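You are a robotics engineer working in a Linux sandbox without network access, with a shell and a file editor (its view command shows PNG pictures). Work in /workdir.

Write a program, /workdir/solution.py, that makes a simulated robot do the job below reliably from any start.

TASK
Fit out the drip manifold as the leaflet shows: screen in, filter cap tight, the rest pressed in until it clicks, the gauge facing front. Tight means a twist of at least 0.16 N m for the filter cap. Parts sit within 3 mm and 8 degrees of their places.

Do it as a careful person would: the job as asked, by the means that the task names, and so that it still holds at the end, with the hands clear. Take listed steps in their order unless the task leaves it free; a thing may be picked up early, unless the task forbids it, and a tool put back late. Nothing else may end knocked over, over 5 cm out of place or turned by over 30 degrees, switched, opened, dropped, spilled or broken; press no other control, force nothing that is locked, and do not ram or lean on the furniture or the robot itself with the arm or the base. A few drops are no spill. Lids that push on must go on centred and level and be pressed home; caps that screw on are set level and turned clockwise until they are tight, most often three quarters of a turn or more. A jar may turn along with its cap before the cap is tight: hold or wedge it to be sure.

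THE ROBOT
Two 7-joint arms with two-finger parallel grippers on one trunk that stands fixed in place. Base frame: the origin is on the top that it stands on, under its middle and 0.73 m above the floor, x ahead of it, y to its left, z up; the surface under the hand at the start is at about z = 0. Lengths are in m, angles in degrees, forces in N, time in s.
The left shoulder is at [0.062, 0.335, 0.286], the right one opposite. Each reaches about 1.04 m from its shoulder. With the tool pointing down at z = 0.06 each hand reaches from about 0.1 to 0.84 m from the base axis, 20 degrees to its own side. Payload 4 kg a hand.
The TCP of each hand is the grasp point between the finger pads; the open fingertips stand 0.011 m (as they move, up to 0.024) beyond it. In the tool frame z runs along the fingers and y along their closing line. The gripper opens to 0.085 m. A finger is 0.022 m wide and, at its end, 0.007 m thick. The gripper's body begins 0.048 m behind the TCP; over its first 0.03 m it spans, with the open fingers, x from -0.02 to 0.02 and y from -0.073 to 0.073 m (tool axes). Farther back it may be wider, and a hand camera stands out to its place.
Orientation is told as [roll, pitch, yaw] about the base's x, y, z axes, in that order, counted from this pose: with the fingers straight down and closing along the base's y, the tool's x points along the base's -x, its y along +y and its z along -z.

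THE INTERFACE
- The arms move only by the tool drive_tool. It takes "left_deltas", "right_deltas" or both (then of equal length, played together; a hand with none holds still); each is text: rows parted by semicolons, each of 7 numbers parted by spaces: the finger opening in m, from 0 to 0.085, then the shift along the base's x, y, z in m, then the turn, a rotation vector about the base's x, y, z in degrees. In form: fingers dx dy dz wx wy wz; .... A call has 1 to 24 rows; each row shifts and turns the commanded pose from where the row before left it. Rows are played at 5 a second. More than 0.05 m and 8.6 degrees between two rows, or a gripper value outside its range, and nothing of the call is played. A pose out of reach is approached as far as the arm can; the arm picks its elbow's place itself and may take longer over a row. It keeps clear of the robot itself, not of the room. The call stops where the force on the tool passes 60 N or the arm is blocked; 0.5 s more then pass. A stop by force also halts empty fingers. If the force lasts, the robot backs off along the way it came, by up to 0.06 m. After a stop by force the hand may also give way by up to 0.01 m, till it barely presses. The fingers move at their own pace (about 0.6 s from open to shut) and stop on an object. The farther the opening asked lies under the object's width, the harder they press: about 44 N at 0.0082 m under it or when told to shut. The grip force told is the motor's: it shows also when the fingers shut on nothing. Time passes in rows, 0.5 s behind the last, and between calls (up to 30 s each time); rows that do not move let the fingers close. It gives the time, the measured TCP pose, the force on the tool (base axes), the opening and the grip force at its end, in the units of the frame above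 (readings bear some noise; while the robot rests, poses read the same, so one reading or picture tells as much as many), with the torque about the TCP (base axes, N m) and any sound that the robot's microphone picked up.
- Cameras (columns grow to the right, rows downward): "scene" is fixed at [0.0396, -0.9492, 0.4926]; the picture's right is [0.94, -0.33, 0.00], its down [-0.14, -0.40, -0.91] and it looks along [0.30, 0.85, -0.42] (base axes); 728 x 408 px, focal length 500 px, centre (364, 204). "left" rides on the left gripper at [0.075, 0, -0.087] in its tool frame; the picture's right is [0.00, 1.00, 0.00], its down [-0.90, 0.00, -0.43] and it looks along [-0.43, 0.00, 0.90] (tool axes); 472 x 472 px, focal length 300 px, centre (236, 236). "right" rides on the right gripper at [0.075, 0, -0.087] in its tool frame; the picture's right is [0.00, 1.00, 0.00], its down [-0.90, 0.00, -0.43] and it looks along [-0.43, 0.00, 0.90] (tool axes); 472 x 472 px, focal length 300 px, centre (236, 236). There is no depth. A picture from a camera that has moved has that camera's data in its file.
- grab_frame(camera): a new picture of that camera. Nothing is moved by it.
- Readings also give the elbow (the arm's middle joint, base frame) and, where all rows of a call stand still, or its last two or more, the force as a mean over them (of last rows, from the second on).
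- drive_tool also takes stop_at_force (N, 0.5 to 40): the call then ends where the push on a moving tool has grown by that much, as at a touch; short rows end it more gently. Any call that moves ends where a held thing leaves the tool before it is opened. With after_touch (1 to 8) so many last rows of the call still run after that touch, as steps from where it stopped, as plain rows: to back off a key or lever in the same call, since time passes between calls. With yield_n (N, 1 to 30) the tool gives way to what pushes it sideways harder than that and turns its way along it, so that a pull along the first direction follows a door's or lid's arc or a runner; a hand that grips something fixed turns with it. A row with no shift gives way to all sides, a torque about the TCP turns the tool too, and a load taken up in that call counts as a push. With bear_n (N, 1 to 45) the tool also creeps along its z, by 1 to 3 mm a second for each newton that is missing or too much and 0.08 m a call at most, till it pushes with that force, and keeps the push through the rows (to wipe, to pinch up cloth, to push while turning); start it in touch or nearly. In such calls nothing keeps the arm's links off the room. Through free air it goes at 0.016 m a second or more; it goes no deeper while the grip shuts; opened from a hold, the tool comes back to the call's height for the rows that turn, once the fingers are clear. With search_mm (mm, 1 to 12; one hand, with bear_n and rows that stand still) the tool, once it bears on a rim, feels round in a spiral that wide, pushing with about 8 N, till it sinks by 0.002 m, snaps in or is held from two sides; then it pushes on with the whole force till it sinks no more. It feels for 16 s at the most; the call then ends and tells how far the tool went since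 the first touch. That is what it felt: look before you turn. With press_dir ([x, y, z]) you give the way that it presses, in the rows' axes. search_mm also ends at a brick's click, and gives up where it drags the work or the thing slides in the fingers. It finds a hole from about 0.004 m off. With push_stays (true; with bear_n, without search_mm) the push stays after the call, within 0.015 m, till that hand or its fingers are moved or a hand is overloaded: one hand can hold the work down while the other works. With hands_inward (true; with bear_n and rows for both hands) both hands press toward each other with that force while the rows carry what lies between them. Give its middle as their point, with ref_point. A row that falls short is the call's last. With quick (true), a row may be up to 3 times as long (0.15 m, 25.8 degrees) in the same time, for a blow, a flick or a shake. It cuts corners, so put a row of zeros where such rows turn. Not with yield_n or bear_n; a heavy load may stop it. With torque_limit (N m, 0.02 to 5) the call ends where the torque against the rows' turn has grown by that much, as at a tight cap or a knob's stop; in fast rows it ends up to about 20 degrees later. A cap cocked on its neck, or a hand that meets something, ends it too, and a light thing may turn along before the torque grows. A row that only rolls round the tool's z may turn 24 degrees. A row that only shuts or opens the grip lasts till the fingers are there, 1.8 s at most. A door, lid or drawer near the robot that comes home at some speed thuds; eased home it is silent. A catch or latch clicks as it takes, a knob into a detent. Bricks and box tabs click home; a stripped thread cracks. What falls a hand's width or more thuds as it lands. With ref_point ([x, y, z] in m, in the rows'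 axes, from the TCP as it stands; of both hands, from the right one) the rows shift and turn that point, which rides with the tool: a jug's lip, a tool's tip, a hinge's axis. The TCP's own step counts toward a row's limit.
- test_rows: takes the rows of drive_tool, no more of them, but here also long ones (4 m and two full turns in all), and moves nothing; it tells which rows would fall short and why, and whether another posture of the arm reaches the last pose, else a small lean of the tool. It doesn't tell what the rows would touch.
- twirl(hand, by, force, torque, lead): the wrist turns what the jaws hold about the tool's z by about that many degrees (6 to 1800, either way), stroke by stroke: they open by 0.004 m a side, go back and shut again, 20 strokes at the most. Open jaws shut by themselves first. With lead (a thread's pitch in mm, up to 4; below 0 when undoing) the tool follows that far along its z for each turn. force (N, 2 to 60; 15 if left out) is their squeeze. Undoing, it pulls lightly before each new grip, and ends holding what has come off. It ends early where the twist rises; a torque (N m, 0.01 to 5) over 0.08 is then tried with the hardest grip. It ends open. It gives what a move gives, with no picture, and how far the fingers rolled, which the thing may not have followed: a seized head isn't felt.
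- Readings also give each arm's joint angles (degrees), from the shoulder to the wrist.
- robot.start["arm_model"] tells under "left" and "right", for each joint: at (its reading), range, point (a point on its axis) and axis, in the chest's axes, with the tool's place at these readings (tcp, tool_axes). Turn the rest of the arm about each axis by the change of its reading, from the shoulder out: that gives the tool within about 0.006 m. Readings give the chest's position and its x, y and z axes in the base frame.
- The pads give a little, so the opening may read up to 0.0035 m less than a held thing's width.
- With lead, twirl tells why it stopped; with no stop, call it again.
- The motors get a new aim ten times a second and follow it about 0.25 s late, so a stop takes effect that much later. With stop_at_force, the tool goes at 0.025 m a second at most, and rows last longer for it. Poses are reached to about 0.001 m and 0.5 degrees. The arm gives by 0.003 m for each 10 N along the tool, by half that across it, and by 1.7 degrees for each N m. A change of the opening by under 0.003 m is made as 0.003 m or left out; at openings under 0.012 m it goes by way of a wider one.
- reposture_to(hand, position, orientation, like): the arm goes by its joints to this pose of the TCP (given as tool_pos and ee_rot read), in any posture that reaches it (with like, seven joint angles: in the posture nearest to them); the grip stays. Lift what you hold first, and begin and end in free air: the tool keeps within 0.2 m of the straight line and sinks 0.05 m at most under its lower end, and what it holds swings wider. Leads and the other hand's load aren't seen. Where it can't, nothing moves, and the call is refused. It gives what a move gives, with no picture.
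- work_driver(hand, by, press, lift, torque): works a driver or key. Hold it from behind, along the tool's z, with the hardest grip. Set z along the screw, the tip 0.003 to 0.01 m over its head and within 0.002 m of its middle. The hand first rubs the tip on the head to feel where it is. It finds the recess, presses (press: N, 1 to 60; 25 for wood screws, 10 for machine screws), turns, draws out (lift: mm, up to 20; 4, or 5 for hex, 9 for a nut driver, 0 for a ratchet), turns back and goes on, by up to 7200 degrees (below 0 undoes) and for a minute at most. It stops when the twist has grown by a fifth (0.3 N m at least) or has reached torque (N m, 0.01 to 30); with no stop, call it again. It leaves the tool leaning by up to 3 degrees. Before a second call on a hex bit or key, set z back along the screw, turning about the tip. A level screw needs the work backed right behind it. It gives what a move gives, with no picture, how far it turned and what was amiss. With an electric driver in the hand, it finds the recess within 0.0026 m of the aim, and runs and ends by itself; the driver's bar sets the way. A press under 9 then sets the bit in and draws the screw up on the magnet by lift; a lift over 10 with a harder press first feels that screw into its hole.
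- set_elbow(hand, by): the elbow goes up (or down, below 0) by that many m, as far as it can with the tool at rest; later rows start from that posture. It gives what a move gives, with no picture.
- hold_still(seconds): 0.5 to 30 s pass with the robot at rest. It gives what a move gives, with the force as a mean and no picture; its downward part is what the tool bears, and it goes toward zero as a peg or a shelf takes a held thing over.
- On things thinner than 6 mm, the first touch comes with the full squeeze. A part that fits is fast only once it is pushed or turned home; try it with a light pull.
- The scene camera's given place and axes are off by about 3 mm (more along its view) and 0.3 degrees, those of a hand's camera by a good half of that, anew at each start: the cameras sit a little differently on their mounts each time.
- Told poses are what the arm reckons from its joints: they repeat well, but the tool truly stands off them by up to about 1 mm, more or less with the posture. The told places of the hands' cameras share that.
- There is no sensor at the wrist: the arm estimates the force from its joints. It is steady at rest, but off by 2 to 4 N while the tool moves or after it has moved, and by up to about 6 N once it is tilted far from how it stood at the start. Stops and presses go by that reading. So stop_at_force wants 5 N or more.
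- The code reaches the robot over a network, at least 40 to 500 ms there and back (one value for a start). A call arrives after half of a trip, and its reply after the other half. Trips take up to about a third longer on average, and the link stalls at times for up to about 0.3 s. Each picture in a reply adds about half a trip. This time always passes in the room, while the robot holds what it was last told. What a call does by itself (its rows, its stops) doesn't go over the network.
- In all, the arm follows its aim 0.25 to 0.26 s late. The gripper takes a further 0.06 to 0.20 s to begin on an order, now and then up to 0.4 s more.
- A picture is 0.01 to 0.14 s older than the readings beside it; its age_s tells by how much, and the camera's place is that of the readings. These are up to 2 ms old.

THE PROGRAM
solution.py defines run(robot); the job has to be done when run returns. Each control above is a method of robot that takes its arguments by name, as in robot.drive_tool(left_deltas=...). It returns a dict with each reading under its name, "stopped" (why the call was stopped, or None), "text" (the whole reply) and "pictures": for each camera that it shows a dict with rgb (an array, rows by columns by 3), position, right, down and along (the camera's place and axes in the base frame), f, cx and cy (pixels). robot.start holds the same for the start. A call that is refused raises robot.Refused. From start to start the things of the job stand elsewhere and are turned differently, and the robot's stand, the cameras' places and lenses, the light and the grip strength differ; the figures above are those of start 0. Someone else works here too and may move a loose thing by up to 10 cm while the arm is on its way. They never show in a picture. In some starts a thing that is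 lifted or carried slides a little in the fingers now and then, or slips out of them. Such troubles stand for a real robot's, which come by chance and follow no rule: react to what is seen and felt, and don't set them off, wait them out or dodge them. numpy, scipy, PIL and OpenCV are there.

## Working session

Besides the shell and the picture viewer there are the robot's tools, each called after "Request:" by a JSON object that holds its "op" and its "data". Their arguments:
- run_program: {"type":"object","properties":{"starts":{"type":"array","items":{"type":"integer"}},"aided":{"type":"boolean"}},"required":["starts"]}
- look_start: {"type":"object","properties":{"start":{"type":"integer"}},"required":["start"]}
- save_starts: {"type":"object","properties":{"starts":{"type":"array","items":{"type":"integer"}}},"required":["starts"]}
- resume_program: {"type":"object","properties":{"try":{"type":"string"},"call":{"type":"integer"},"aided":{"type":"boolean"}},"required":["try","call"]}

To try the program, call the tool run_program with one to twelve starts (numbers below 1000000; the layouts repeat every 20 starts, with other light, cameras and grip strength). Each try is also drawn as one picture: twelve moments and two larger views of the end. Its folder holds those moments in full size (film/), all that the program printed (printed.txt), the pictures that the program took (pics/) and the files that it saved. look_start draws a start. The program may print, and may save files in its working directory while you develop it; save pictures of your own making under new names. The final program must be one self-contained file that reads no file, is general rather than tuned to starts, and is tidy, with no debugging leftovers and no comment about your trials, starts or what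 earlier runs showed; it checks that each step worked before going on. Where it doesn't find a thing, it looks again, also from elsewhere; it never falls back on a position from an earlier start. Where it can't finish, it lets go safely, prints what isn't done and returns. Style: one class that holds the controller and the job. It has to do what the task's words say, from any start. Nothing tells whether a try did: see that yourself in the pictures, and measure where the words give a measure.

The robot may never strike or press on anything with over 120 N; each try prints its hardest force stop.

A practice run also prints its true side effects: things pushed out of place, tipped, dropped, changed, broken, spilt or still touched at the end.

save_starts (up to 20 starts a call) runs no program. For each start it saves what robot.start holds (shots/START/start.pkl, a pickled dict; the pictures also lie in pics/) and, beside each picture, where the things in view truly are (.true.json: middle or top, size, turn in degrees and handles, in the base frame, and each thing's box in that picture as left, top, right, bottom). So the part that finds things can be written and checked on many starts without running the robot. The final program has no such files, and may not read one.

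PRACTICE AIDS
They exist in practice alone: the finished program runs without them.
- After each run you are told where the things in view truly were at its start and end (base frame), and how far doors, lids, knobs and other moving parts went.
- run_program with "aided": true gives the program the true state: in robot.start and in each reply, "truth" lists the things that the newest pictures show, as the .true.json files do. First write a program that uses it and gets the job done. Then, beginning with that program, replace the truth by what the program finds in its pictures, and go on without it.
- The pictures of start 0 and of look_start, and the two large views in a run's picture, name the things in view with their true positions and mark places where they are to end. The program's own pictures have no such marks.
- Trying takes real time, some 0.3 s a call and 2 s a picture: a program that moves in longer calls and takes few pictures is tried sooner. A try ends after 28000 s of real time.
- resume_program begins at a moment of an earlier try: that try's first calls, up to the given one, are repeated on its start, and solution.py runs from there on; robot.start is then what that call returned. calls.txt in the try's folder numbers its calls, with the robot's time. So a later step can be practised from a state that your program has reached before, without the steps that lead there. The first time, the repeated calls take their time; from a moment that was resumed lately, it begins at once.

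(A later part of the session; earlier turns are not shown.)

```bash
cd /workdir; ls; wc -l dev/src/*.py; ls -d */024* 2>/dev/null | head -20
```

```text
dev
pics
runs
shots
solution.py
start0
tmp
  107 dev/src/a_geometry.py
  105 dev/src/b_models.py
   74 dev/src/c_arm.py
  360 dev/src/d_vision.py
  135 dev/src/e_plan.py
  786 dev/src/f_job.py
 1567 total
runs/024_start1
runs/024_start10
runs/024_start13
runs/024_start14
runs/024_start15
runs/024_start17
runs/024_start18
runs/024_start19
runs/024_start32
runs/024_start36
runs/024_start4
runs/024_start8
```

```bash
cd /workdir; cat dev/src/a_geometry.py dev/src/b_models.py
```

```text
"""Fits out the drip manifold as its leaflet shows.

Lengths are in mm and angles in degrees; metres appear only in the calls to the robot.
Things are found by fitting models made of convex solids to the hand cameras' pictures.
"""
from functools import lru_cache
from itertools import product
from types import SimpleNamespace as Bag

import cv2
import numpy as np
from scipy.spatial import ConvexHull
from scipy.spatial.transform import Rotation

X, Y, UP = np.eye(3)
DOWN = np.diag([-1., 1., -1.])


# ---------------------------------------------------------------- geometry

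def unit(vector):
    return vector / np.linalg.norm(vector, axis=-1, keepdims=True)


def turn(vector):
    return Rotation.from_rotvec(vector, degrees=True).as_matrix()


def about(axis, angle):
    return turn(np.multiply.outer(angle, axis))


def turn_vector(matrix):
    return Rotation.from_matrix(matrix).as_rotvec(degrees=True)


def frame(rotation=np.eye(3), position=(0, 0, 0)):
    """One or many 4 x 4 poses."""
    pose = np.zeros(np.broadcast_shapes(np.shape(rotation)[:-2], np.shape(position)[:-1]) + (4, 4))
    pose[..., :3, :3], pose[..., :3, 3], pose[..., 3, 3] = rotation, position, 1
    return pose


def shifted(pose, shift):
    return frame(pose[..., :3, :3], pose[..., :3, 3] + shift)


def carry(pose, points):
    return points @ np.swapaxes(pose[..., :3, :3], -1, -2) + pose[..., None, :3, 3]


def gap(a, b):
    """Distance and angle between two poses."""
    return np.linalg.norm(a[:3, 3] - b[:3, 3]), np.linalg.norm(turn_vector(a[:3, :3] @ b[:3, :3].T))


def close(a, b, distance, angle):
    return np.less(gap(a, b), (distance, angle)).all()


def solid(tone, points):
    points = np.array(points, float)
    return Bag(tone=tone, points=points, planes=np.unique(ConvexHull(points).equations.round(6), axis=0))


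def block(tone, x, y, z):
    return solid(tone, list(product(x, y, z)))


def rounded(tone, x, y, z, radius):
    """A block with rounded edges."""
    corners, signs = np.array(list(product(*(np.array([x, y, z]) + (radius, -radius))))), np.array(list(product((-1, 1), repeat=3)))
    return solid(tone, np.vstack([corners + radius * signs * way for way in unit(np.vstack([np.eye(3), 1 - np.eye(3)]))]))


def turned(tone, profile, at=(0, 0), axis='z', sides=24):
    """A solid of revolution from (height, radius) pairs."""
    ring = np.arange(sides) * 2 * np.pi / sides
    points = np.array([(at[0] + r * np.cos(a), at[1] + r * np.sin(a), h) for h, r in profile for a in ring])
    return solid(tone, points[:, {'x': [2, 0, 1], 'y': [0, 2, 1], 'z': [0, 1, 2]}[axis]])


def rod(tone, span, radius, at=(0, 0), axis='z', sides=24):
    return turned(tone, [(h, radius) for h in span], at, axis, sides)


def bore(top, radius, at):
    return rod('hole', (top, top + .1), radius, at, sides=16)


def placed(solids, pose):
    inverse = np.linalg.inv(pose)
    clouds = [carry(pose, s.points) for s in solids]
    return [Bag(tone=s.tone, points=c, planes=s.planes @ inverse, top=round(c[:, 2].max())) for s, c in zip(solids, clouds)]


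def skin(solids, step):
    """Points on the solids' faces, about a step apart."""
    points = []
    for s in solids:
        for a, b, c in s.points[ConvexHull(s.points).simplices]:
            n = int(max(np.linalg.norm([a - b, b - c, c - a], axis=1)) / step * 2) + 1
            points += [a + (b - a) * i / n + (c - a) * j / n for i in range(n + 1) for j in range(n + 1 - i)]
    points = np.vstack([s.points for s in solids] + [points])
    return points[np.unique((points / step).round(), axis=0, return_index=True)[1]]


# ---------------------------------------------------------------- the things of the job

COLOURS = dict(black=(50, 48, 48), grey=(82, 82, 82), plate=(164, 164, 164), white=(205, 202, 195),
               orange=(205, 110, 60), red=(200, 50, 42), blue=(60, 100, 190), green=(45, 140, 60),
               yellow=(205, 155, 35), mesh=(140, 140, 140), wood=(165, 133, 95), hole=(25, 25, 25),
               mat=(126, 142, 141))

MAT_TOP, RACK_TOP, PORT_TOP, TALLEST_PART = 9, 24, 67, 78
RACK_HOLES = list(product((-100, -20), (-255.5, -302.5, -349.5, -396.5)))
BOARD = ([block('mat', (-170, 170), (-430, 430), (0, MAT_TOP)), block('wood', (0, 40), (230, 290), (MAT_TOP, RACK_TOP))]
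         + [block('wood', (x - 14, x + 14), (-411, -241), (MAT_TOP, RACK_TOP)) for x in (-100, -20)]
         + [bore(RACK_TOP, 3.5, at) for at in RACK_HOLES])

# The bench round the board, in the board's frame: wall, window and cloth.
BENCH = [block('', (370, 600), (-900, 900), (0, 900)), block('', (-700, 600), (612, 1000), (0, 900)),
         block('', (-190, 55), (-600, -445), (0, 22)), block('', (-170, 40), (-600, -470), (0, 60))]
MAT, TABLE = np.array([170, 430]), np.array([[-425, -600], [375, 600]])

# The leaflet, from the middle of its foot: the sheet, steps that cover its slope, and what lies behind its pictures.
SHEET = [solid('white', [(z * .578 + x, y, z) for x in (0, 3) for y in (-210, 210) for z in span]) for span in ((0, 50), (50, 275))]
SLOPE = ([block('', (z * .578 - 4.5, 180), (-217, 217), (0, z + 3)) for z in range(0, 45, 3)]
         + [block('', (z * .578 - 8, 180), (-222, 222), (0, z + 15)) for z in range(45, 280, 15)])
PICTURES = [solid('', [(x, y, z) for y in (-210, 210) for x, z in ((16, 0), (170, 0), (170, 280), (152, 280))])]

# What the hands keep out of until the board has been seen, in the base frame.
UNEXPLORED = [block('', (100, 700), (-700, 700), (0, 110)), block('', (620, 900), (-900, 900), (0, 900)),
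              block('', (-400, 900), (520, 1000), (0, 900))]

# The manifold's x runs from the inlet to the outlets, its y to its back; z counts from the table.
PORTS = [(x, y) for y in (35, -35) for x in (62, 100, 138, 176)]
MANIFOLD = ([block('plate', (-199.6, 199.2), (-64.3, 64.3), (17.8, 18.3)),
             rod('orange', (-200, -178), 7.8, (0, 44), 'x', 16),
             rod('grey', (-178, 38), 11.35, (0, 44), 'x', 16),
             rod('grey', (-46, 46), 12.9, (30, 44), 'y', 16),
             rod('grey', (-156, -124), 14.3, (0, 44), 'x', 16),
             rod('grey', (50, 64), 9, (-140, 0), sides=16),
             block('yellow', (-144.5, -135.5), (-2.45, 2.45), (64, 74)),
             rod('grey', (18.5, 67.6), 23.8, (-78, 0)), rod('grey', (67.6, 76.3), 21.2, (-78, 0)), bore(76.3, 16.4, (-78, 0)),
             rod('yellow', (53, 68), 9, (-12, 0), sides=16), bore(68, 5.6, (-12, 0))]
            + [rod('grey', span, radius, (y, 44), 'x', 16)
               for y in (35, -35) for span, radius in (((38, 186), 11.35), ((186, 198), 13.4))]
            + [rod('white', (54, PORT_TOP), 7.75, at, sides=16) for at in PORTS]
            + [bore(PORT_TOP, 3.2, at) for at in PORTS])
BRACKETS = [block('', (x - 4, x + 4), (y - 14, y + 14), (18, 44)) for x, y in [(-166, 0), *product((81, 157), (35, -35))]]

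UPRIGHT, LYING, LYING_OVER, INVERTED = about(X, [0., 90., -90., 180.])


def part(solids, key, rests, spins, holds, seat, racked=None):
    """A kind of part, with its z pointing up when it is fitted.

    key: the solid by whose colour it is spotted; rests: (turn, height of the middle) as it may stand or lie;
    spins: how many turns about z leave it alike; holds: (closing axis, z of the grip point, how far the fingertips
    reach past it, use); seat: the height of its middle when fitted, and where it first meets the manifold;
    racked: the height of its middle where it may stand in a hole of the board.
    """
    return Bag(solids=solids, key=solids[key], rests=rests, spins=frame(about(UP, np.arange(spins) * 360. / spins)),
               round=spins > 2, barbed=spins > 2 and racked is not None, holds=holds, seat=seat[0], entry=seat[1], racked=racked,
               points=np.vstack([s.points for s in solids]))


def skew_holds(z, depth):
    """Holds for getting a small lying part out of a tight spot."""
    return [(about(X, angle) @ Y, z, depth, 'shift' if angle == 90 else 'free') for angle in range(-75, 91, 15) if angle]


def dripper(colour):
    return part([turned('black', [(-17, 1.8), (-15, 2.8), (-7, 2.8)], sides=12), rod('black', (-7, -2), 9.4),
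                 turned(colour, [(-2, 9.5), (7.3, 9.5), (9.3, 7.5)]), turned(colour, [(9.3, 3), (14, 3), (17, 1.9)], sides=12)],
                2, [(LYING, 9.5)], 24, [(Y, 3, 7.5, 'fit')] + skew_holds(0, 6.5), (74, 84), 30)


KINDS = {
    'screen': part([rod('red', (-31, -23), 15), rod('mesh', (-23, 23), 14.5),
                    turned('red', [(23, 15.1), (29.5, 15.1), (31, 13.6)])],
                   2, [(UPRIGHT, 31), (LYING, 15)], 24, [(Y, 26, 7, 'fit'), (Y, 10, 11, 'shift')], (60, 107.3)),
    'cap': part([turned('black', [(-16, 26.1), (11.7, 26.2), (14, 24.5), (16, 15)])],
                0, [(UPRIGHT, 16), (LYING, 26)], 24, [(Y, 2, 7, 'screw'), (Y, 0, 11, 'shift')], (83, 91)),
    'handle': part([block('red', (-8.5, 8.5), (-7.4, 7.4), (-10, 2.5)), rounded('red', (-8.6, 8.6), (-7.4, 7.4), (2, 8.6), 1.8),
                    rounded('red', (-26, 26), (-3, 3), (-6.8, 10), 2.1)],
                   0, [(UPRIGHT, 10), (LYING, 7.5), (INVERTED, 10)], 2,
                   [(Y, -1, 6, 'fit'), (X, 6, 6, 'shift'), (UP, 0, 6.2, 'shift')]
                   + [(about(Y, angle) @ UP, 0, 6.2, 'free') for angle in (-30, -15, 15, 30)], (74, 84)),
    'gauge': part([turned('black', [(-8.9, 20.9), (6.5, 20.9), (8.9, 19.2)], (0, 10.9), 'y'), rod('white', (-9, -8.9), 18.7, (0, 10.9), 'y'),
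                   rod('yellow', (-15, -9), 4.3, sides=12), rod('yellow', (-21, -15), 6.8, sides=12),
                   turned('yellow', [(-32, 2.7), (-30, 3.6), (-21, 3.6)], sides=12)],
                  0, [(LYING, 9), (LYING_OVER, 9)], 1,
                  [(Y, 14, 10, 'fit'), (X, 11, 7.3, 'fit'), (UP, 0, 6, 'shift')]
                  + [(about(Y, angle) @ X, 11, 7, 'free') for angle in (-50, -25, 25, 50)], (88, 100), 45),
    'blue': dripper('blue'), 'green': dripper('green'), 'yellow': dripper('yellow'),
    'stopper': part([turned('black', [(-12.5, 1.8), (-10.5, 2.8), (-2.3, 2.8)], sides=12),
                     turned('black', [(-2.3, 8.15), (9.3, 8.15), (12.5, 6.3)])],
                    1, [(LYING, 8), (INVERTED, 12.5)], 24,
                    [(Y, 7.5, 6.3, 'fit'), (Y, 4, 6.3, 'shift')] + skew_holds(3, 5.8), (69.5, 79.5), 26),
}

DRIPPERS = 'yellow', 'blue', 'green'

# The leaflet's steps: the parts of each and their places on the manifold. The gauge's dial looks along -y, to the front.
STEPS = [[('screen', (-78, 0))], [('cap', (-78, 0))], [('handle', (-140, 0))], [('gauge', (-12, 0))],
         list(zip(('yellow', 'blue', 'green', 'stopper'), PORTS[:4])), list(zip(('blue', 'green', 'stopper', 'yellow'), PORTS[4:]))]
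SEATS = [seat for step in STEPS for seat in step]

# What has to be in place first: the cap shuts the screen in, and the fingers need room to turn it.
AFTER = dict(cap='screen', handle='cap', gauge='cap')
```

```bash
cd /workdir; cat dev/src/c_arm.py dev/src/d_vision.py
```

```text
# ---------------------------------------------------------------- the robot

UPPER_ARM, FOREARM, HAND = 420.9, 314.3, 309.5
SHOULDER = {'left': np.array([60, 330, 285.8]), 'right': np.array([60, -330, 285.8])}
SIDE, OTHER = {'left': 1, 'right': -1}, {'left': 'right', 'right': 'left'}
OPEN, SHUT = 85, 3
LENS, GAZE = np.array([75, 0, -87]), np.array([-.431, 0, .902])
TRUNK = [block('', (-100, 90), (-60, 60), (0, 900))] + [rod('', (0, 900), 50, at[:2]) for at in SHOULDER.values()]

# Azimuth toward the arm's own side, shoulder, elbow and the wrist's three joints: limits, and the easy range.
LIMITS = np.array([[-110, 8, 25, -135, -110, -152], [125, 100, 141, 135, 110, 152]])
EASY = np.array([[-80, 14, 50, -90, 12, -125], [100, 85, 130, 90, 98, 125]])


def postures(hand, poses):
    """The joint angles for tool poses with the elbow up, for both ways that the wrist may bend."""
    wrist = poses[..., :3, 3] - HAND * poses[..., :3, 2] - SHOULDER[hand]
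    reach = np.linalg.norm(wrist, axis=-1)
    elbow = np.arccos(np.clip((reach ** 2 - UPPER_ARM ** 2 - FOREARM ** 2) / (2 * UPPER_ARM * FOREARM), -1, 1))
    shoulder = np.arccos(wrist[..., 2] / reach) - np.arctan2(FOREARM * np.sin(elbow), UPPER_ARM + FOREARM * np.cos(elbow))
    azimuth = np.arctan2(wrist[..., 1], wrist[..., 0])
    m = about(Y, -np.degrees(shoulder + elbow)) @ about(UP, -np.degrees(azimuth)) @ poses[..., :3, :3] @ about(UP, 180)
    return np.degrees([np.stack([azimuth * SIDE[hand], shoulder, elbow, np.arctan2(way * m[..., 1, 2], way * m[..., 0, 2]),
                                 way * np.arccos(np.clip(m[..., 2, 2], -1, 1)),
                                 np.arctan2(way * m[..., 2, 1], -way * m[..., 2, 0])], -1) for way in (1, -1)])


def arm_at(hand, joints):
    """The elbow's place and the tool's pose for joint angles."""
    azimuth, shoulder, elbow, roll, bend, spin = joints.T
    upper = about(UP, azimuth * SIDE[hand]) @ about(Y, shoulder)
    fore = upper @ about(Y, elbow)
    tool = fore @ about(UP, roll) @ about(Y, bend) @ about(UP, spin + 180)
    joint = SHOULDER[hand] + UPPER_ARM * upper[..., 2]
    return joint, frame(tool, joint + FOREARM * fore[..., 2] + HAND * tool[..., 2])


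def distance_to_arm(hand, pose, others):
    """How far the other hand, at each of some poses, keeps from the middle line of an arm with its tool at a pose."""
    elbow, wrist = arm_at(hand, postures(hand, pose)[0])[0], pose[:3, 3] - HAND * pose[:3, 2]
    arm = np.vstack([np.linspace(a, b, 4) for a, b in ((elbow, SHOULDER[hand]), (elbow, wrist), (wrist, pose[:3, 3]))])
    return np.linalg.norm(carry(others, np.outer((-100, -200, -HAND), UP))[:, :, None] - arm, axis=-1).min((1, 2))


def strain(joints):
    """0 for an easy posture, about 1 more for each joint at its limit, infinite beyond."""
    excess = np.maximum(((joints[..., None, :] - EASY) / (LIMITS - EASY)).max(-2), 0)
    singular = (abs(joints[..., 4]) < 12) & (abs(joints[..., 3]) > 25)
    return np.where((excess.max(-1) > 1) | singular, np.inf, excess.sum(-1) + 1.5 * (joints[..., 4] < 0))


def fingertip(opening):
    """How far the fingertips stand beyond the TCP."""
    return 24.3 - 57.15 + np.sqrt(57.15 ** 2 - (opening / 2 - 5.6) ** 2)


def gripper(opening):
    """The gripper's solids in the tool frame: fingers, their links, and the body with the camera."""
    tip, inner = fingertip(opening), opening / 2

    def pair(half, outline):
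        return [solid('black', [(x, side * y, z) for x in (-half, half) for y, z in outline]) for side in (-1, 1)]

    fingers = (pair(11, list(product((inner, inner + 7), (tip - 38, tip))))
               + pair(7, [(inner + 7, tip - 5), (inner + 13, tip - 8), (inner + 15, tip - 38), (inner + 7, tip - 38)]))
    links = (pair(13.5, [(inner + 4, tip - 34), (inner + 16, tip - 32), (inner + 33, tip - 42), (63 + opening / 7, -75), (38, -95)])
             + pair(19.5, [(inner + 2, tip - 44), (inner + 19, tip - 44), (24, -70), (6, -60)]))
    body = [block('black', (-20, 20), (-40, 40), (-98, -52)), rod('', (-230, -92), 38, sides=12),
            block('', (-56, -30), (-20, 20), (-120, -82)), block('', (62, 100), (-22, 22), (-116, -82)),
            block('', (36, 88), (-45, 45), (-165, -142)), rod('', (-360, -230), 50, sides=12)]
    return fingers, links, body


# ---------------------------------------------------------------- seeing

def tints(image):
    """Redness and blueness against green, whatever the brightness."""
    logs = np.log(image + 12.)
    return logs[..., 0] - logs[..., 1], logs[..., 2] - logs[..., 1]


def white_balance(rgb):
    """The gains that give the mat, the largest teal thing in view, its standard colour."""
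    pixels = rgb.reshape(-1, 3).astype('f4')
    r, b = tints(pixels)
    mat = (r < -.03) & (abs(b) < .13) & (pixels[:, 1] > 70)
    if mat.mean() < .1:
        return None
    for _ in range(3):
        mat = (np.hypot(r - np.median(r[mat]), b - np.median(b[mat])) < .04) & (pixels[:, 1] > 70)
    return (COLOURS['mat'] / np.median(pixels[mat], axis=0)).astype('f4')


def tone_maps(image):
    """For each tone, how much each pixel looks like it, from -1 to 1."""
    soft = cv2.GaussianBlur(image, (0, 0), .7)
    (r, b), bright = tints(soft), soft.mean(2)
    chroma, gloom = np.hypot(r, b), np.maximum(50 - bright, 0) * .006
    tests = dict(red=[(r + b / 2 - .5) / .12], blue=[(b - .35) / .07], green=[(-r - b - .7) / .25],
                 yellow=[(-b - .68) / .15, (.3 - abs(r - .25)) / .1],
                 black=[(r + b + .035 + gloom) / .02, (.1 + gloom - chroma) / .03, (100 - bright) / 12],
                 white=[(bright - 105) / 20, (.16 - chroma) / .03, (r + .03) / .02],
                 mat=[(-r - .06) / .03, (.1 - abs(b)) / .03], metal=[(.055 - chroma) / .02])
    return {tone: np.clip(np.min(test, axis=0), -1, 1).astype('f4') for tone, test in tests.items()}


def project(view, points):
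    local = (points - view.eye) @ view.axes.T
    return local[..., :2] / np.maximum(local[..., 2:], 1) * view.focal + view.centre


def rays(view, pixels):
    return np.c_[(pixels - view.centre) / view.focal, np.ones(len(pixels))] @ view.axes


def sample(image, pixels):
    pixels = pixels.astype('f4')
    return cv2.remap(image, pixels[..., 0], pixels[..., 1], cv2.INTER_LINEAR)


def in_sight(view, pixels):
    column, row = np.clip(pixels.round(), 0, np.subtract(view.free.shape[::-1], 1)).astype(int).T
    return view.free[row, column] > .5


def paint(solids, pose, view, corner=(0, 0), shape=None):
    """A picture of the solids' numbers, counted from 1."""
    canvas = np.zeros(shape or view.image.shape[:2], np.uint8)
    clouds = [carry(pose, s.points) for s in solids]
    for i in np.argsort([-np.linalg.norm(c.mean(0) - view.eye) for c in clouds]):
        if ((clouds[i] - view.eye) @ view.axes[2]).max() > 10:
            hull = cv2.convexHull(((project(view, clouds[i]) - corner) * 8).round().astype('i4'))
            cv2.fillConvexPoly(canvas, hull, int(i) + 1, shift=3)
    return canvas


def grown(mask, pixels):
    return cv2.dilate(mask.astype('u1'), np.ones((2 * pixels + 1,) * 2, 'u1')) > 0


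def nearest_solid(solids, eye, directions):
    """Which solid each ray meets first; len(solids) for none."""
    depth = np.full((len(solids) + 1, len(directions)), np.inf)
    depth[-1] = 1e6
    directions = unit(directions)
    for i, s in enumerate(solids):
        middle = s.points.mean(0) - eye
        radius = np.linalg.norm(s.points - eye - middle, axis=1).max()
        near = np.flatnonzero(middle @ middle - (directions @ middle) ** 2 < radius ** 2)
        slope = directions[near] @ s.planes[:, :3].T + 1e-12
        t = -(s.planes[:, :3] @ eye + s.planes[:, 3]) / slope
        entry, leave = np.where(slope < 0, t, -np.inf).max(1), np.where(slope > 0, t, np.inf).min(1)
        depth[i, near] = np.where((entry < leave) & (entry > 0), entry, np.inf)
    return depth.argmin(0)


def in_range(view, points, solids, farthest=500, flattest=.5):
    """Whether each point is near, seen from above and not hidden by some solids."""
    sight = points - view.eye
    return ((np.linalg.norm(sight, axis=1) < farthest) & (unit(sight)[:, 2] < -flattest)
            & (nearest_solid(solids, view.eye, sight) == len(solids)))


def shows_well(view, points, solids):
    """Whether a small thing at each point would be plain to see and whole in the picture."""
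    whole = [in_sight(view, project(view, points + 15 * way)) for way in (X, -X, Y, -Y)]
    return in_range(view, points, solids, 420, .6) & np.all(whole, axis=0)


def outline(solids, view, step, hidden_by=()):
    """Visible points where a solid's silhouette borders on another tone: points, picture normals, tones."""
    found = [np.zeros((0, 6))]
    for i, s in enumerate(solids):
        if ((s.points - view.eye) @ view.axes[2]).min() > 15:
            pixels = project(view, s.points)
            a = cv2.convexHull(pixels.astype('f4'), returnPoints=False)[:, 0]
            b = np.roll(a, -1)
            side = pixels[b] - pixels[a]
            length = np.linalg.norm(side, axis=1) + 1e-9
            ends = np.r_[0, np.cumsum(length)]
            along = np.arange(step / 2, ends[-1], step)
            j = np.searchsorted(ends, along) - 1
            share = ((along - ends[j]) / length[j])[:, None]
            found.append(np.c_[s.points[a[j]] * (1 - share) + s.points[b[j]] * share,
                               side[j, 1] / length[j], -side[j, 0] / length[j], np.full(len(j), i)])
    found = np.vstack(found)
    found = found[in_sight(view, project(view, found[:, :3]))]
    points, normals, own = found[:, :3], found[:, 3:5], found[:, 5].astype(int)
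    pixels = project(view, points)
    inside = nearest_solid([*solids, *hidden_by], view.eye, rays(view, pixels - .1 * normals)).clip(0, len(solids))
    outside = nearest_solid(solids, view.eye, rays(view, pixels + normals))
    tones = np.array([s.tone for s in solids] + [''])
    keep = (inside == own) & (tones[inside] != tones[outside])
    return points[keep], normals[keep], tones[inside[keep]], tones[outside[keep]]


def find_edges(view, pixels, normals, inside, outside, reach):
    """The offset along each normal to the edge between the two tones, and how clear that edge is."""
    offsets = np.arange(-reach - 1.5, reach + 1.6, .5)
    spots = (pixels[:, None] + offsets[:, None] * normals[:, None]).astype('f4')
    profile = cv2.remap(view.image, spots[..., 0], spots[..., 1], cv2.INTER_CUBIC, borderMode=cv2.BORDER_REPLICATE)
    beyond = np.array([COLOURS.get(tone, seen) for tone, seen in zip(outside, profile[:, -3:].mean(1))])
    level = (profile * unit(np.array([COLOURS[tone] for tone in inside]) - beyond + 1e-6)[:, None]).sum(2)
    drop = level[:, :-2] - level[:, 2:]
    j = drop[:, 1:-1].argmax(1) + 1
    before, peak, after = (drop[np.arange(len(j)), j + k] for k in (-1, 0, 1))
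    weight = np.where((peak >= before) & (peak >= after) & (peak > 5), np.minimum(peak / 25, 1), 0)
    return offsets[j + 1] + .25 * np.clip((before - after) / np.minimum(before - 2 * peak + after, -1e-6), -1, 1), weight


def adjusted(view, lens):
    """The view with its camera shifted and turned in the camera's own axes."""
    return Bag(**{**vars(view), 'eye': view.eye + lens[:3] @ view.axes, 'axes': turn(lens[3:]).T @ view.axes})


def fit(solids, pose, views, spread, reaches, axes=np.eye(3), wobble=.4, lens_spread=1e-3, step=2., hidden_by=(),
        all_ways=False):
    """Fits a thing's outline to the edges in some views.

    spread tells how far the pose may be off (three shifts and three turns, in the given axes), wobble how far each
    view's place, and lens_spread each hand's camera. Gives the pose, the share of each view's outline that lies on
    an edge (with all_ways: in the direction where that is least), and each hand's camera correction.
    """
    hands = list(SIDE)
    sigma = np.r_[spread, np.tile(lens_spread * np.array([1.5, 1.5, 1.5, .2, .2, .2]), 2), np.full(3 * len(views), wobble + 1e-3)]
    state, start = np.zeros(len(sigma)), pose
    for reach in reaches:
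        model, rows, errors, weights, support = placed(solids, pose), [np.zeros((0, len(sigma)))], [], [], []
        for i, view in enumerate(views):
            lens, own = 6 + 6 * hands.index(view.hand), 18 + 3 * i
            view = adjusted(view, state[lens:lens + 6])
            view.eye = view.eye + state[own:own + 3]
            points, normals, inside, outside = outline(model, view, step, hidden_by)
            if len(points) < 8:
                support.append(np.nan)
                continue
            error, weight = find_edges(view, project(view, points), normals, inside, outside, reach)
            local = (points - view.eye) @ view.axes.T
            slope = np.c_[normals, -(normals * local[:, :2]).sum(1) / local[:, 2]] * view.focal / local[:, 2:]
            world = slope @ view.axes
            row = np.zeros((len(points), len(sigma)))
            row[:, :6] = np.c_[world @ axes, np.radians(np.cross(points - pose[:3, 3], world)) @ axes]
            row[:, lens:lens + 6] = -np.c_[slope, np.radians(np.cross(local, slope))]
            row[:, own:own + 3] = -world
            rows.append(row), errors.extend(error), weights.extend(weight)
            matched = (weight > 0) & (abs(error) < 1)
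            shares = (normals @ about(UP, np.arange(0, 180, 15))[:, :2, 0].T) ** 2 if all_ways else np.ones((len(points), 1))
            support.append((matched @ shares / (shares.sum(0) + 1e-9)).min())
        rows, errors, change = np.vstack(rows), np.array(errors), np.zeros(len(sigma))
        for _ in range(4):
            weight = np.square(weights) / (1 + ((errors - rows @ change) / (reach / 3)) ** 2)
            change = np.linalg.solve(rows.T @ (rows * weight[:, None]) + np.diag(sigma ** -2.),
                                     rows.T @ (errors * weight) - state / sigma ** 2)
        state += change
        pose = frame(turn(axes @ state[3:6]) @ start[:3, :3], start[:3, 3] + axes @ state[:3])
    return pose, np.array(support), dict(zip(hands, state[6:18].reshape(2, 6)))


def top_view(views, tone, height, cell=4):
    """A tone as seen from above at some height, each spot taken from the view that looks down on it most steeply."""
    x, y = np.meshgrid(np.arange(-100, 800, cell), np.arange(-800, 800, cell))
    spots = np.stack([x, y, np.full(x.shape, height)], -1)
    merged, best = np.zeros(x.shape, 'f4'), np.zeros(x.shape)
    for view in views:
        pixels = project(view, spots)
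        steep = unit(view.eye - spots)[..., 2] * (sample(view.free, pixels) > .5)
        merged, best = np.where(steep > best, sample(view.tones[tone], pixels), merged), np.maximum(steep, best)
    return merged, spots


def find_plate(views, tone, half, height, yaws, farthest=np.inf, cell=4):
    """How well a rectangle of some tone matches, and where; what lies beyond the farthest x doesn't count."""
    merged, spots = top_view(views, tone, height, cell)
    merged[spots[..., 0] > farthest] = 0
    size = [max(abs(about(UP, yaws)[:, k, :2]) @ half) // cell + 6 for k in (0, 1)]
    grid = np.stack(np.meshgrid(*(np.arange(-n, n + 1) * cell for n in size)), -1)
    best = (-np.inf, None)
    for yaw in yaws:
        outside = (abs(grid @ about(UP, yaw)[:2, :2]) - half).max(-1)
        pattern = ((outside < 0) * 1. - ((outside > 4) & (outside < 20))).astype('f4')
        score = cv2.filter2D(merged, -1, pattern, borderType=cv2.BORDER_CONSTANT) / abs(pattern).sum()
        if score.max() > best[0]:
            best = score.max(), frame(about(UP, yaw), spots.reshape(-1, 3)[score.argmax()] * (1, 1, 0))
    return best


def on_level(view, pixel, height):
    ray = rays(view, np.reshape(pixel, (1, 2)))[0]
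    return view.eye + ray * (height - view.eye[2]) / min(ray[2], -.05)


def grounds(supports, point, slack=5):
    """The heights of the flat things that may be under a point."""
    beyond = {s.top: np.inf for s in supports}
    for s in supports:
        beyond[s.top] = min(beyond[s.top], (s.planes[abs(s.planes[:, 2]) < .5] @ np.r_[point, 1]).max())
    lowest = max([top for top in beyond if beyond[top] < -slack], default=0)
    return [lowest] + [top for top in beyond if top > lowest and beyond[top] < slack]


def likeness(solids, pose, view):
    """How well the pixels well inside a thing show its tones, from -1 to 1, and the pixels that it covers."""
    canvas, votes = paint(solids, pose, view) * (view.free > 0), []
    for tone in {s.tone for s in solids} & set(view.tones):
        mine = np.array([0] + [s.tone == tone for s in solids], 'u1')[canvas]
        votes.extend(view.tones[tone][cv2.erode(mine, np.ones((3, 3), 'u1')) > 0])
    return (np.mean(votes) if len(votes) > 25 else np.nan), canvas > 0


def blobs(view, kind, taken):
    """Middles of the patches that have the colour and about the size of the kind's key solid."""
    patch = (cv2.GaussianBlur(view.tones[kind.key.tone], (0, 0), 1) > 0) & (view.free > 0) & ~taken
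    depth = cv2.distanceTransform(patch.astype('u1'), cv2.DIST_L2, 5)
    half = np.ptp(kind.key.points, axis=0) / 2
    rows, columns = np.nonzero((depth >= cv2.dilate(depth, np.ones((5, 5), 'u1'))) & (depth > 2))
    found = []
    for i in np.argsort(-depth[rows, columns]):
        pixel = np.array([columns[i], rows[i]], float)
        scale = view.focal / ((on_level(view, pixel, 20) - view.eye) @ view.axes[2])
        if all(np.linalg.norm(pixel - other) > 1.2 * half.max() * scale for other in found):
            if .55 * half.min() < depth[rows[i], columns[i]] / scale < 1.6 * half.max():
                found.append(pixel)
    return found


def ways_to_rest(kind, place, supports):
    """The (turn, height of the middle) with which a part may rest; place gives its spot for a turn and a height."""
    if kind.racked and grounds(supports, place(UPRIGHT, kind.racked)) == [RACK_TOP]:
        ways = [(UPRIGHT, kind.racked)]
    else:
        ways = []
    return ways + [(rest, z + height) for rest, height in kind.rests for z in {0} | {s.top for s in supports}
                   if z in grounds(supports, place(rest, z + height)) and not (ways and rest[2, 2] < -.9)]


def guesses(view, kind, pixel, supports):
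    """The poses in which a resting part would best cover the patch at a pixel."""
    key, found = kind.key.points.mean(0), []
    for rest, height in ways_to_rest(kind, lambda rest, z: on_level(view, pixel, z + (rest @ key)[2]), supports):
        middle = on_level(view, pixel, height + (rest @ key)[2])
        scale = view.focal / ((middle - view.eye) @ view.axes[2])
        half, play = int(np.linalg.norm(kind.points - key, axis=1).max() * scale * 1.15) + 2, int(8 * scale)
        side = 2 * (half + play) + 1
        crops = {s.tone: cv2.getRectSubPix(view.tones[s.tone], (side, side), tuple(pixel))
                 for s in kind.solids if s.tone in view.tones}
        ring = []
        for yaw in [0.] if kind.round and abs(rest[2, 2]) > .9 else np.arange(0, 360, 15.):
            rotation = about(UP, yaw) @ rest
            canvas = paint(kind.solids, frame(rotation, middle - rotation @ key), view, pixel - half, (2 * half + 1,) * 2)
            score = sum(cv2.matchTemplate(crop, np.array([0] + [s.tone == tone for s in kind.solids], 'f4')[canvas], cv2.TM_CCORR)
                        for tone, crop in crops.items())
            _, top, _, at = cv2.minMaxLoc(score)
            ring.append((top * (top > .15 * np.count_nonzero(canvas)),
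                         frame(rotation, on_level(view, pixel + at - play, middle[2]) - rotation @ key)))
        found += [ring[i] for i in range(len(ring)) if ring[i][0] >= max(1, ring[i - 1][0], ring[(i + 1) % len(ring)][0])]
    found.sort(key=lambda guess: -guess[0])
    return [pose for score, pose in found[:5] if score > .7 * found[0][0]]


def levelled(kind, pose):
    """The same pose of a round part, spun so that its y axis is level."""
    axis = pose[:3, 2]
    if not kind.round or abs(axis[2]) > .999:
        return pose
    side = unit(np.cross(UP, axis))
    return frame(np.c_[np.cross(side, axis), side, axis], pose[:3, 3])


def settle(kind, pose, views, supports):
    """Fits a loose part as resting flat on its support, unless it is seen to lean."""
    pose, support, _ = fit(kind.solids, pose, views, (4, 4, 1.5, 10, 10, 12), (5, 3, 2, 2), step=1.5, hidden_by=supports)
    for rest, height in ways_to_rest(kind, lambda rest, z: pose[:3, 3], supports):
        up = pose[:3, :3] @ rest[2]
        if kind.round and abs(rest[2, 2]) < .1:
            up = unit(UP - pose[:3, 2] * pose[2, 2] + 1e-9)
        if up[2] > np.cos(np.radians(13)) and abs(pose[2, 3] - height) < 3:
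            flat = frame(turn(np.degrees(np.cross(up, UP))) @ pose[:3, :3], np.r_[pose[:2, 3], height])
            flat, firm, _ = fit(kind.solids, flat, views, (3, 3, .2, .3, .3, 8), (3, 2), step=1.5, hidden_by=supports)
            if up[2] > np.cos(np.radians(5)) or np.nansum(firm - support) > -.06 * len(views):
                pose, support = frame(flat[:3, :3], np.r_[flat[:2, 3], height]), firm
                break
    sunk = min(grounds(supports, pose[:3, 3])) - carry(pose, kind.points)[:, 2].min()
    return levelled(kind, shifted(pose, np.clip(sunk, 0, 2) * UP)), support


def fit_held(kind, expected, closing, view):
    """The pose of a part that may have slid and tipped between the pads, and the share of its outline that fits.

    Its distance from the camera can't be told as well as it is known, so it is left as expected.
    """
    sight = unit(expected[:3, 3] - view.eye)
    axes, tries = np.c_[np.cross(closing, sight), closing, sight], []
    for slide, tip in product((0, -2.5, 2.5, -5, 5, -8, 8, -11, 11), (0., -12., 12.)):
        start = frame(about(closing, tip) @ expected[:3, :3], expected[:3, 3] + slide * axes[:, 0])
        pose, support, _ = fit(kind.solids, start, [view], (1.2, .5, .1, .5, 3, .5), (4, 2, 2), axes, wobble=0, step=1.5)
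        tries.append((np.nan_to_num(support[0]) - np.dot((.015, .008), gap(pose, expected)), pose, support[0]))
    return max(tries, key=lambda one: one[0])[1:]


def find_parts(views, names, expected, known, supports, within):
    """The loose parts in some views.

    expected: parts as they were last seen; known: solids that are no parts; within: tells whether a place counts.
    """
    taken = [grown(paint(known, frame(), view), 2) for view in views]
    found = []
    for name in names:
        kind, tried = KINDS[name], []
        for view, mask in zip(views, taken):
            spots = [pixel for pixel in blobs(view, kind, mask)
                     if within(point := on_level(view, pixel, 20)) and in_range(view, point[None], TRUNK)]
            earlier = [thing.pose for thing in expected
                       if thing.name == name and within(thing.pose[:3, 3]) and shows_well(view, thing.pose[None, :3, 3], TRUNK)]
            for guess in earlier + [guess for pixel in spots for guess in guesses(view, kind, pixel, supports)]:
                if any(close(guess, other, 3, 10) for other in tried):
                    continue
                tried.append(guess)
                pose, edges = settle(kind, guess, views, supports)
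                tones, covers = zip(*(likeness(kind.solids, pose, other) for other in views))
                areas = np.array([cover.sum() for cover in covers]) * np.isfinite(tones) * np.isfinite(edges)
                if areas.any():
                    tone, edge = (np.nansum(areas * np.array(x)) / areas.sum() for x in (tones, edges))
                    brightness = np.median(np.vstack([other.image[cover] for other, cover in zip(views, covers)]))
                    if tone > .2 and edge > .5 and tone + edge > 1.1 and (name != 'stopper' or brightness < 68):
                        found.append(Bag(name=name, pose=pose, tone=tone, edge=edge, covers=covers,
                                         weight=(1 + tone) * edge * np.sqrt(areas.sum())))
    parts = []
    for thing in sorted(found, key=lambda thing: -thing.weight):
        shared = sum((cover & mask).sum() for cover, mask in zip(thing.covers, taken))
        if shared < .5 * sum(cover.sum() for cover in thing.covers):
            taken = [mask | cover for cover, mask in zip(thing.covers, taken)]
            parts.append(thing)
    return parts
```

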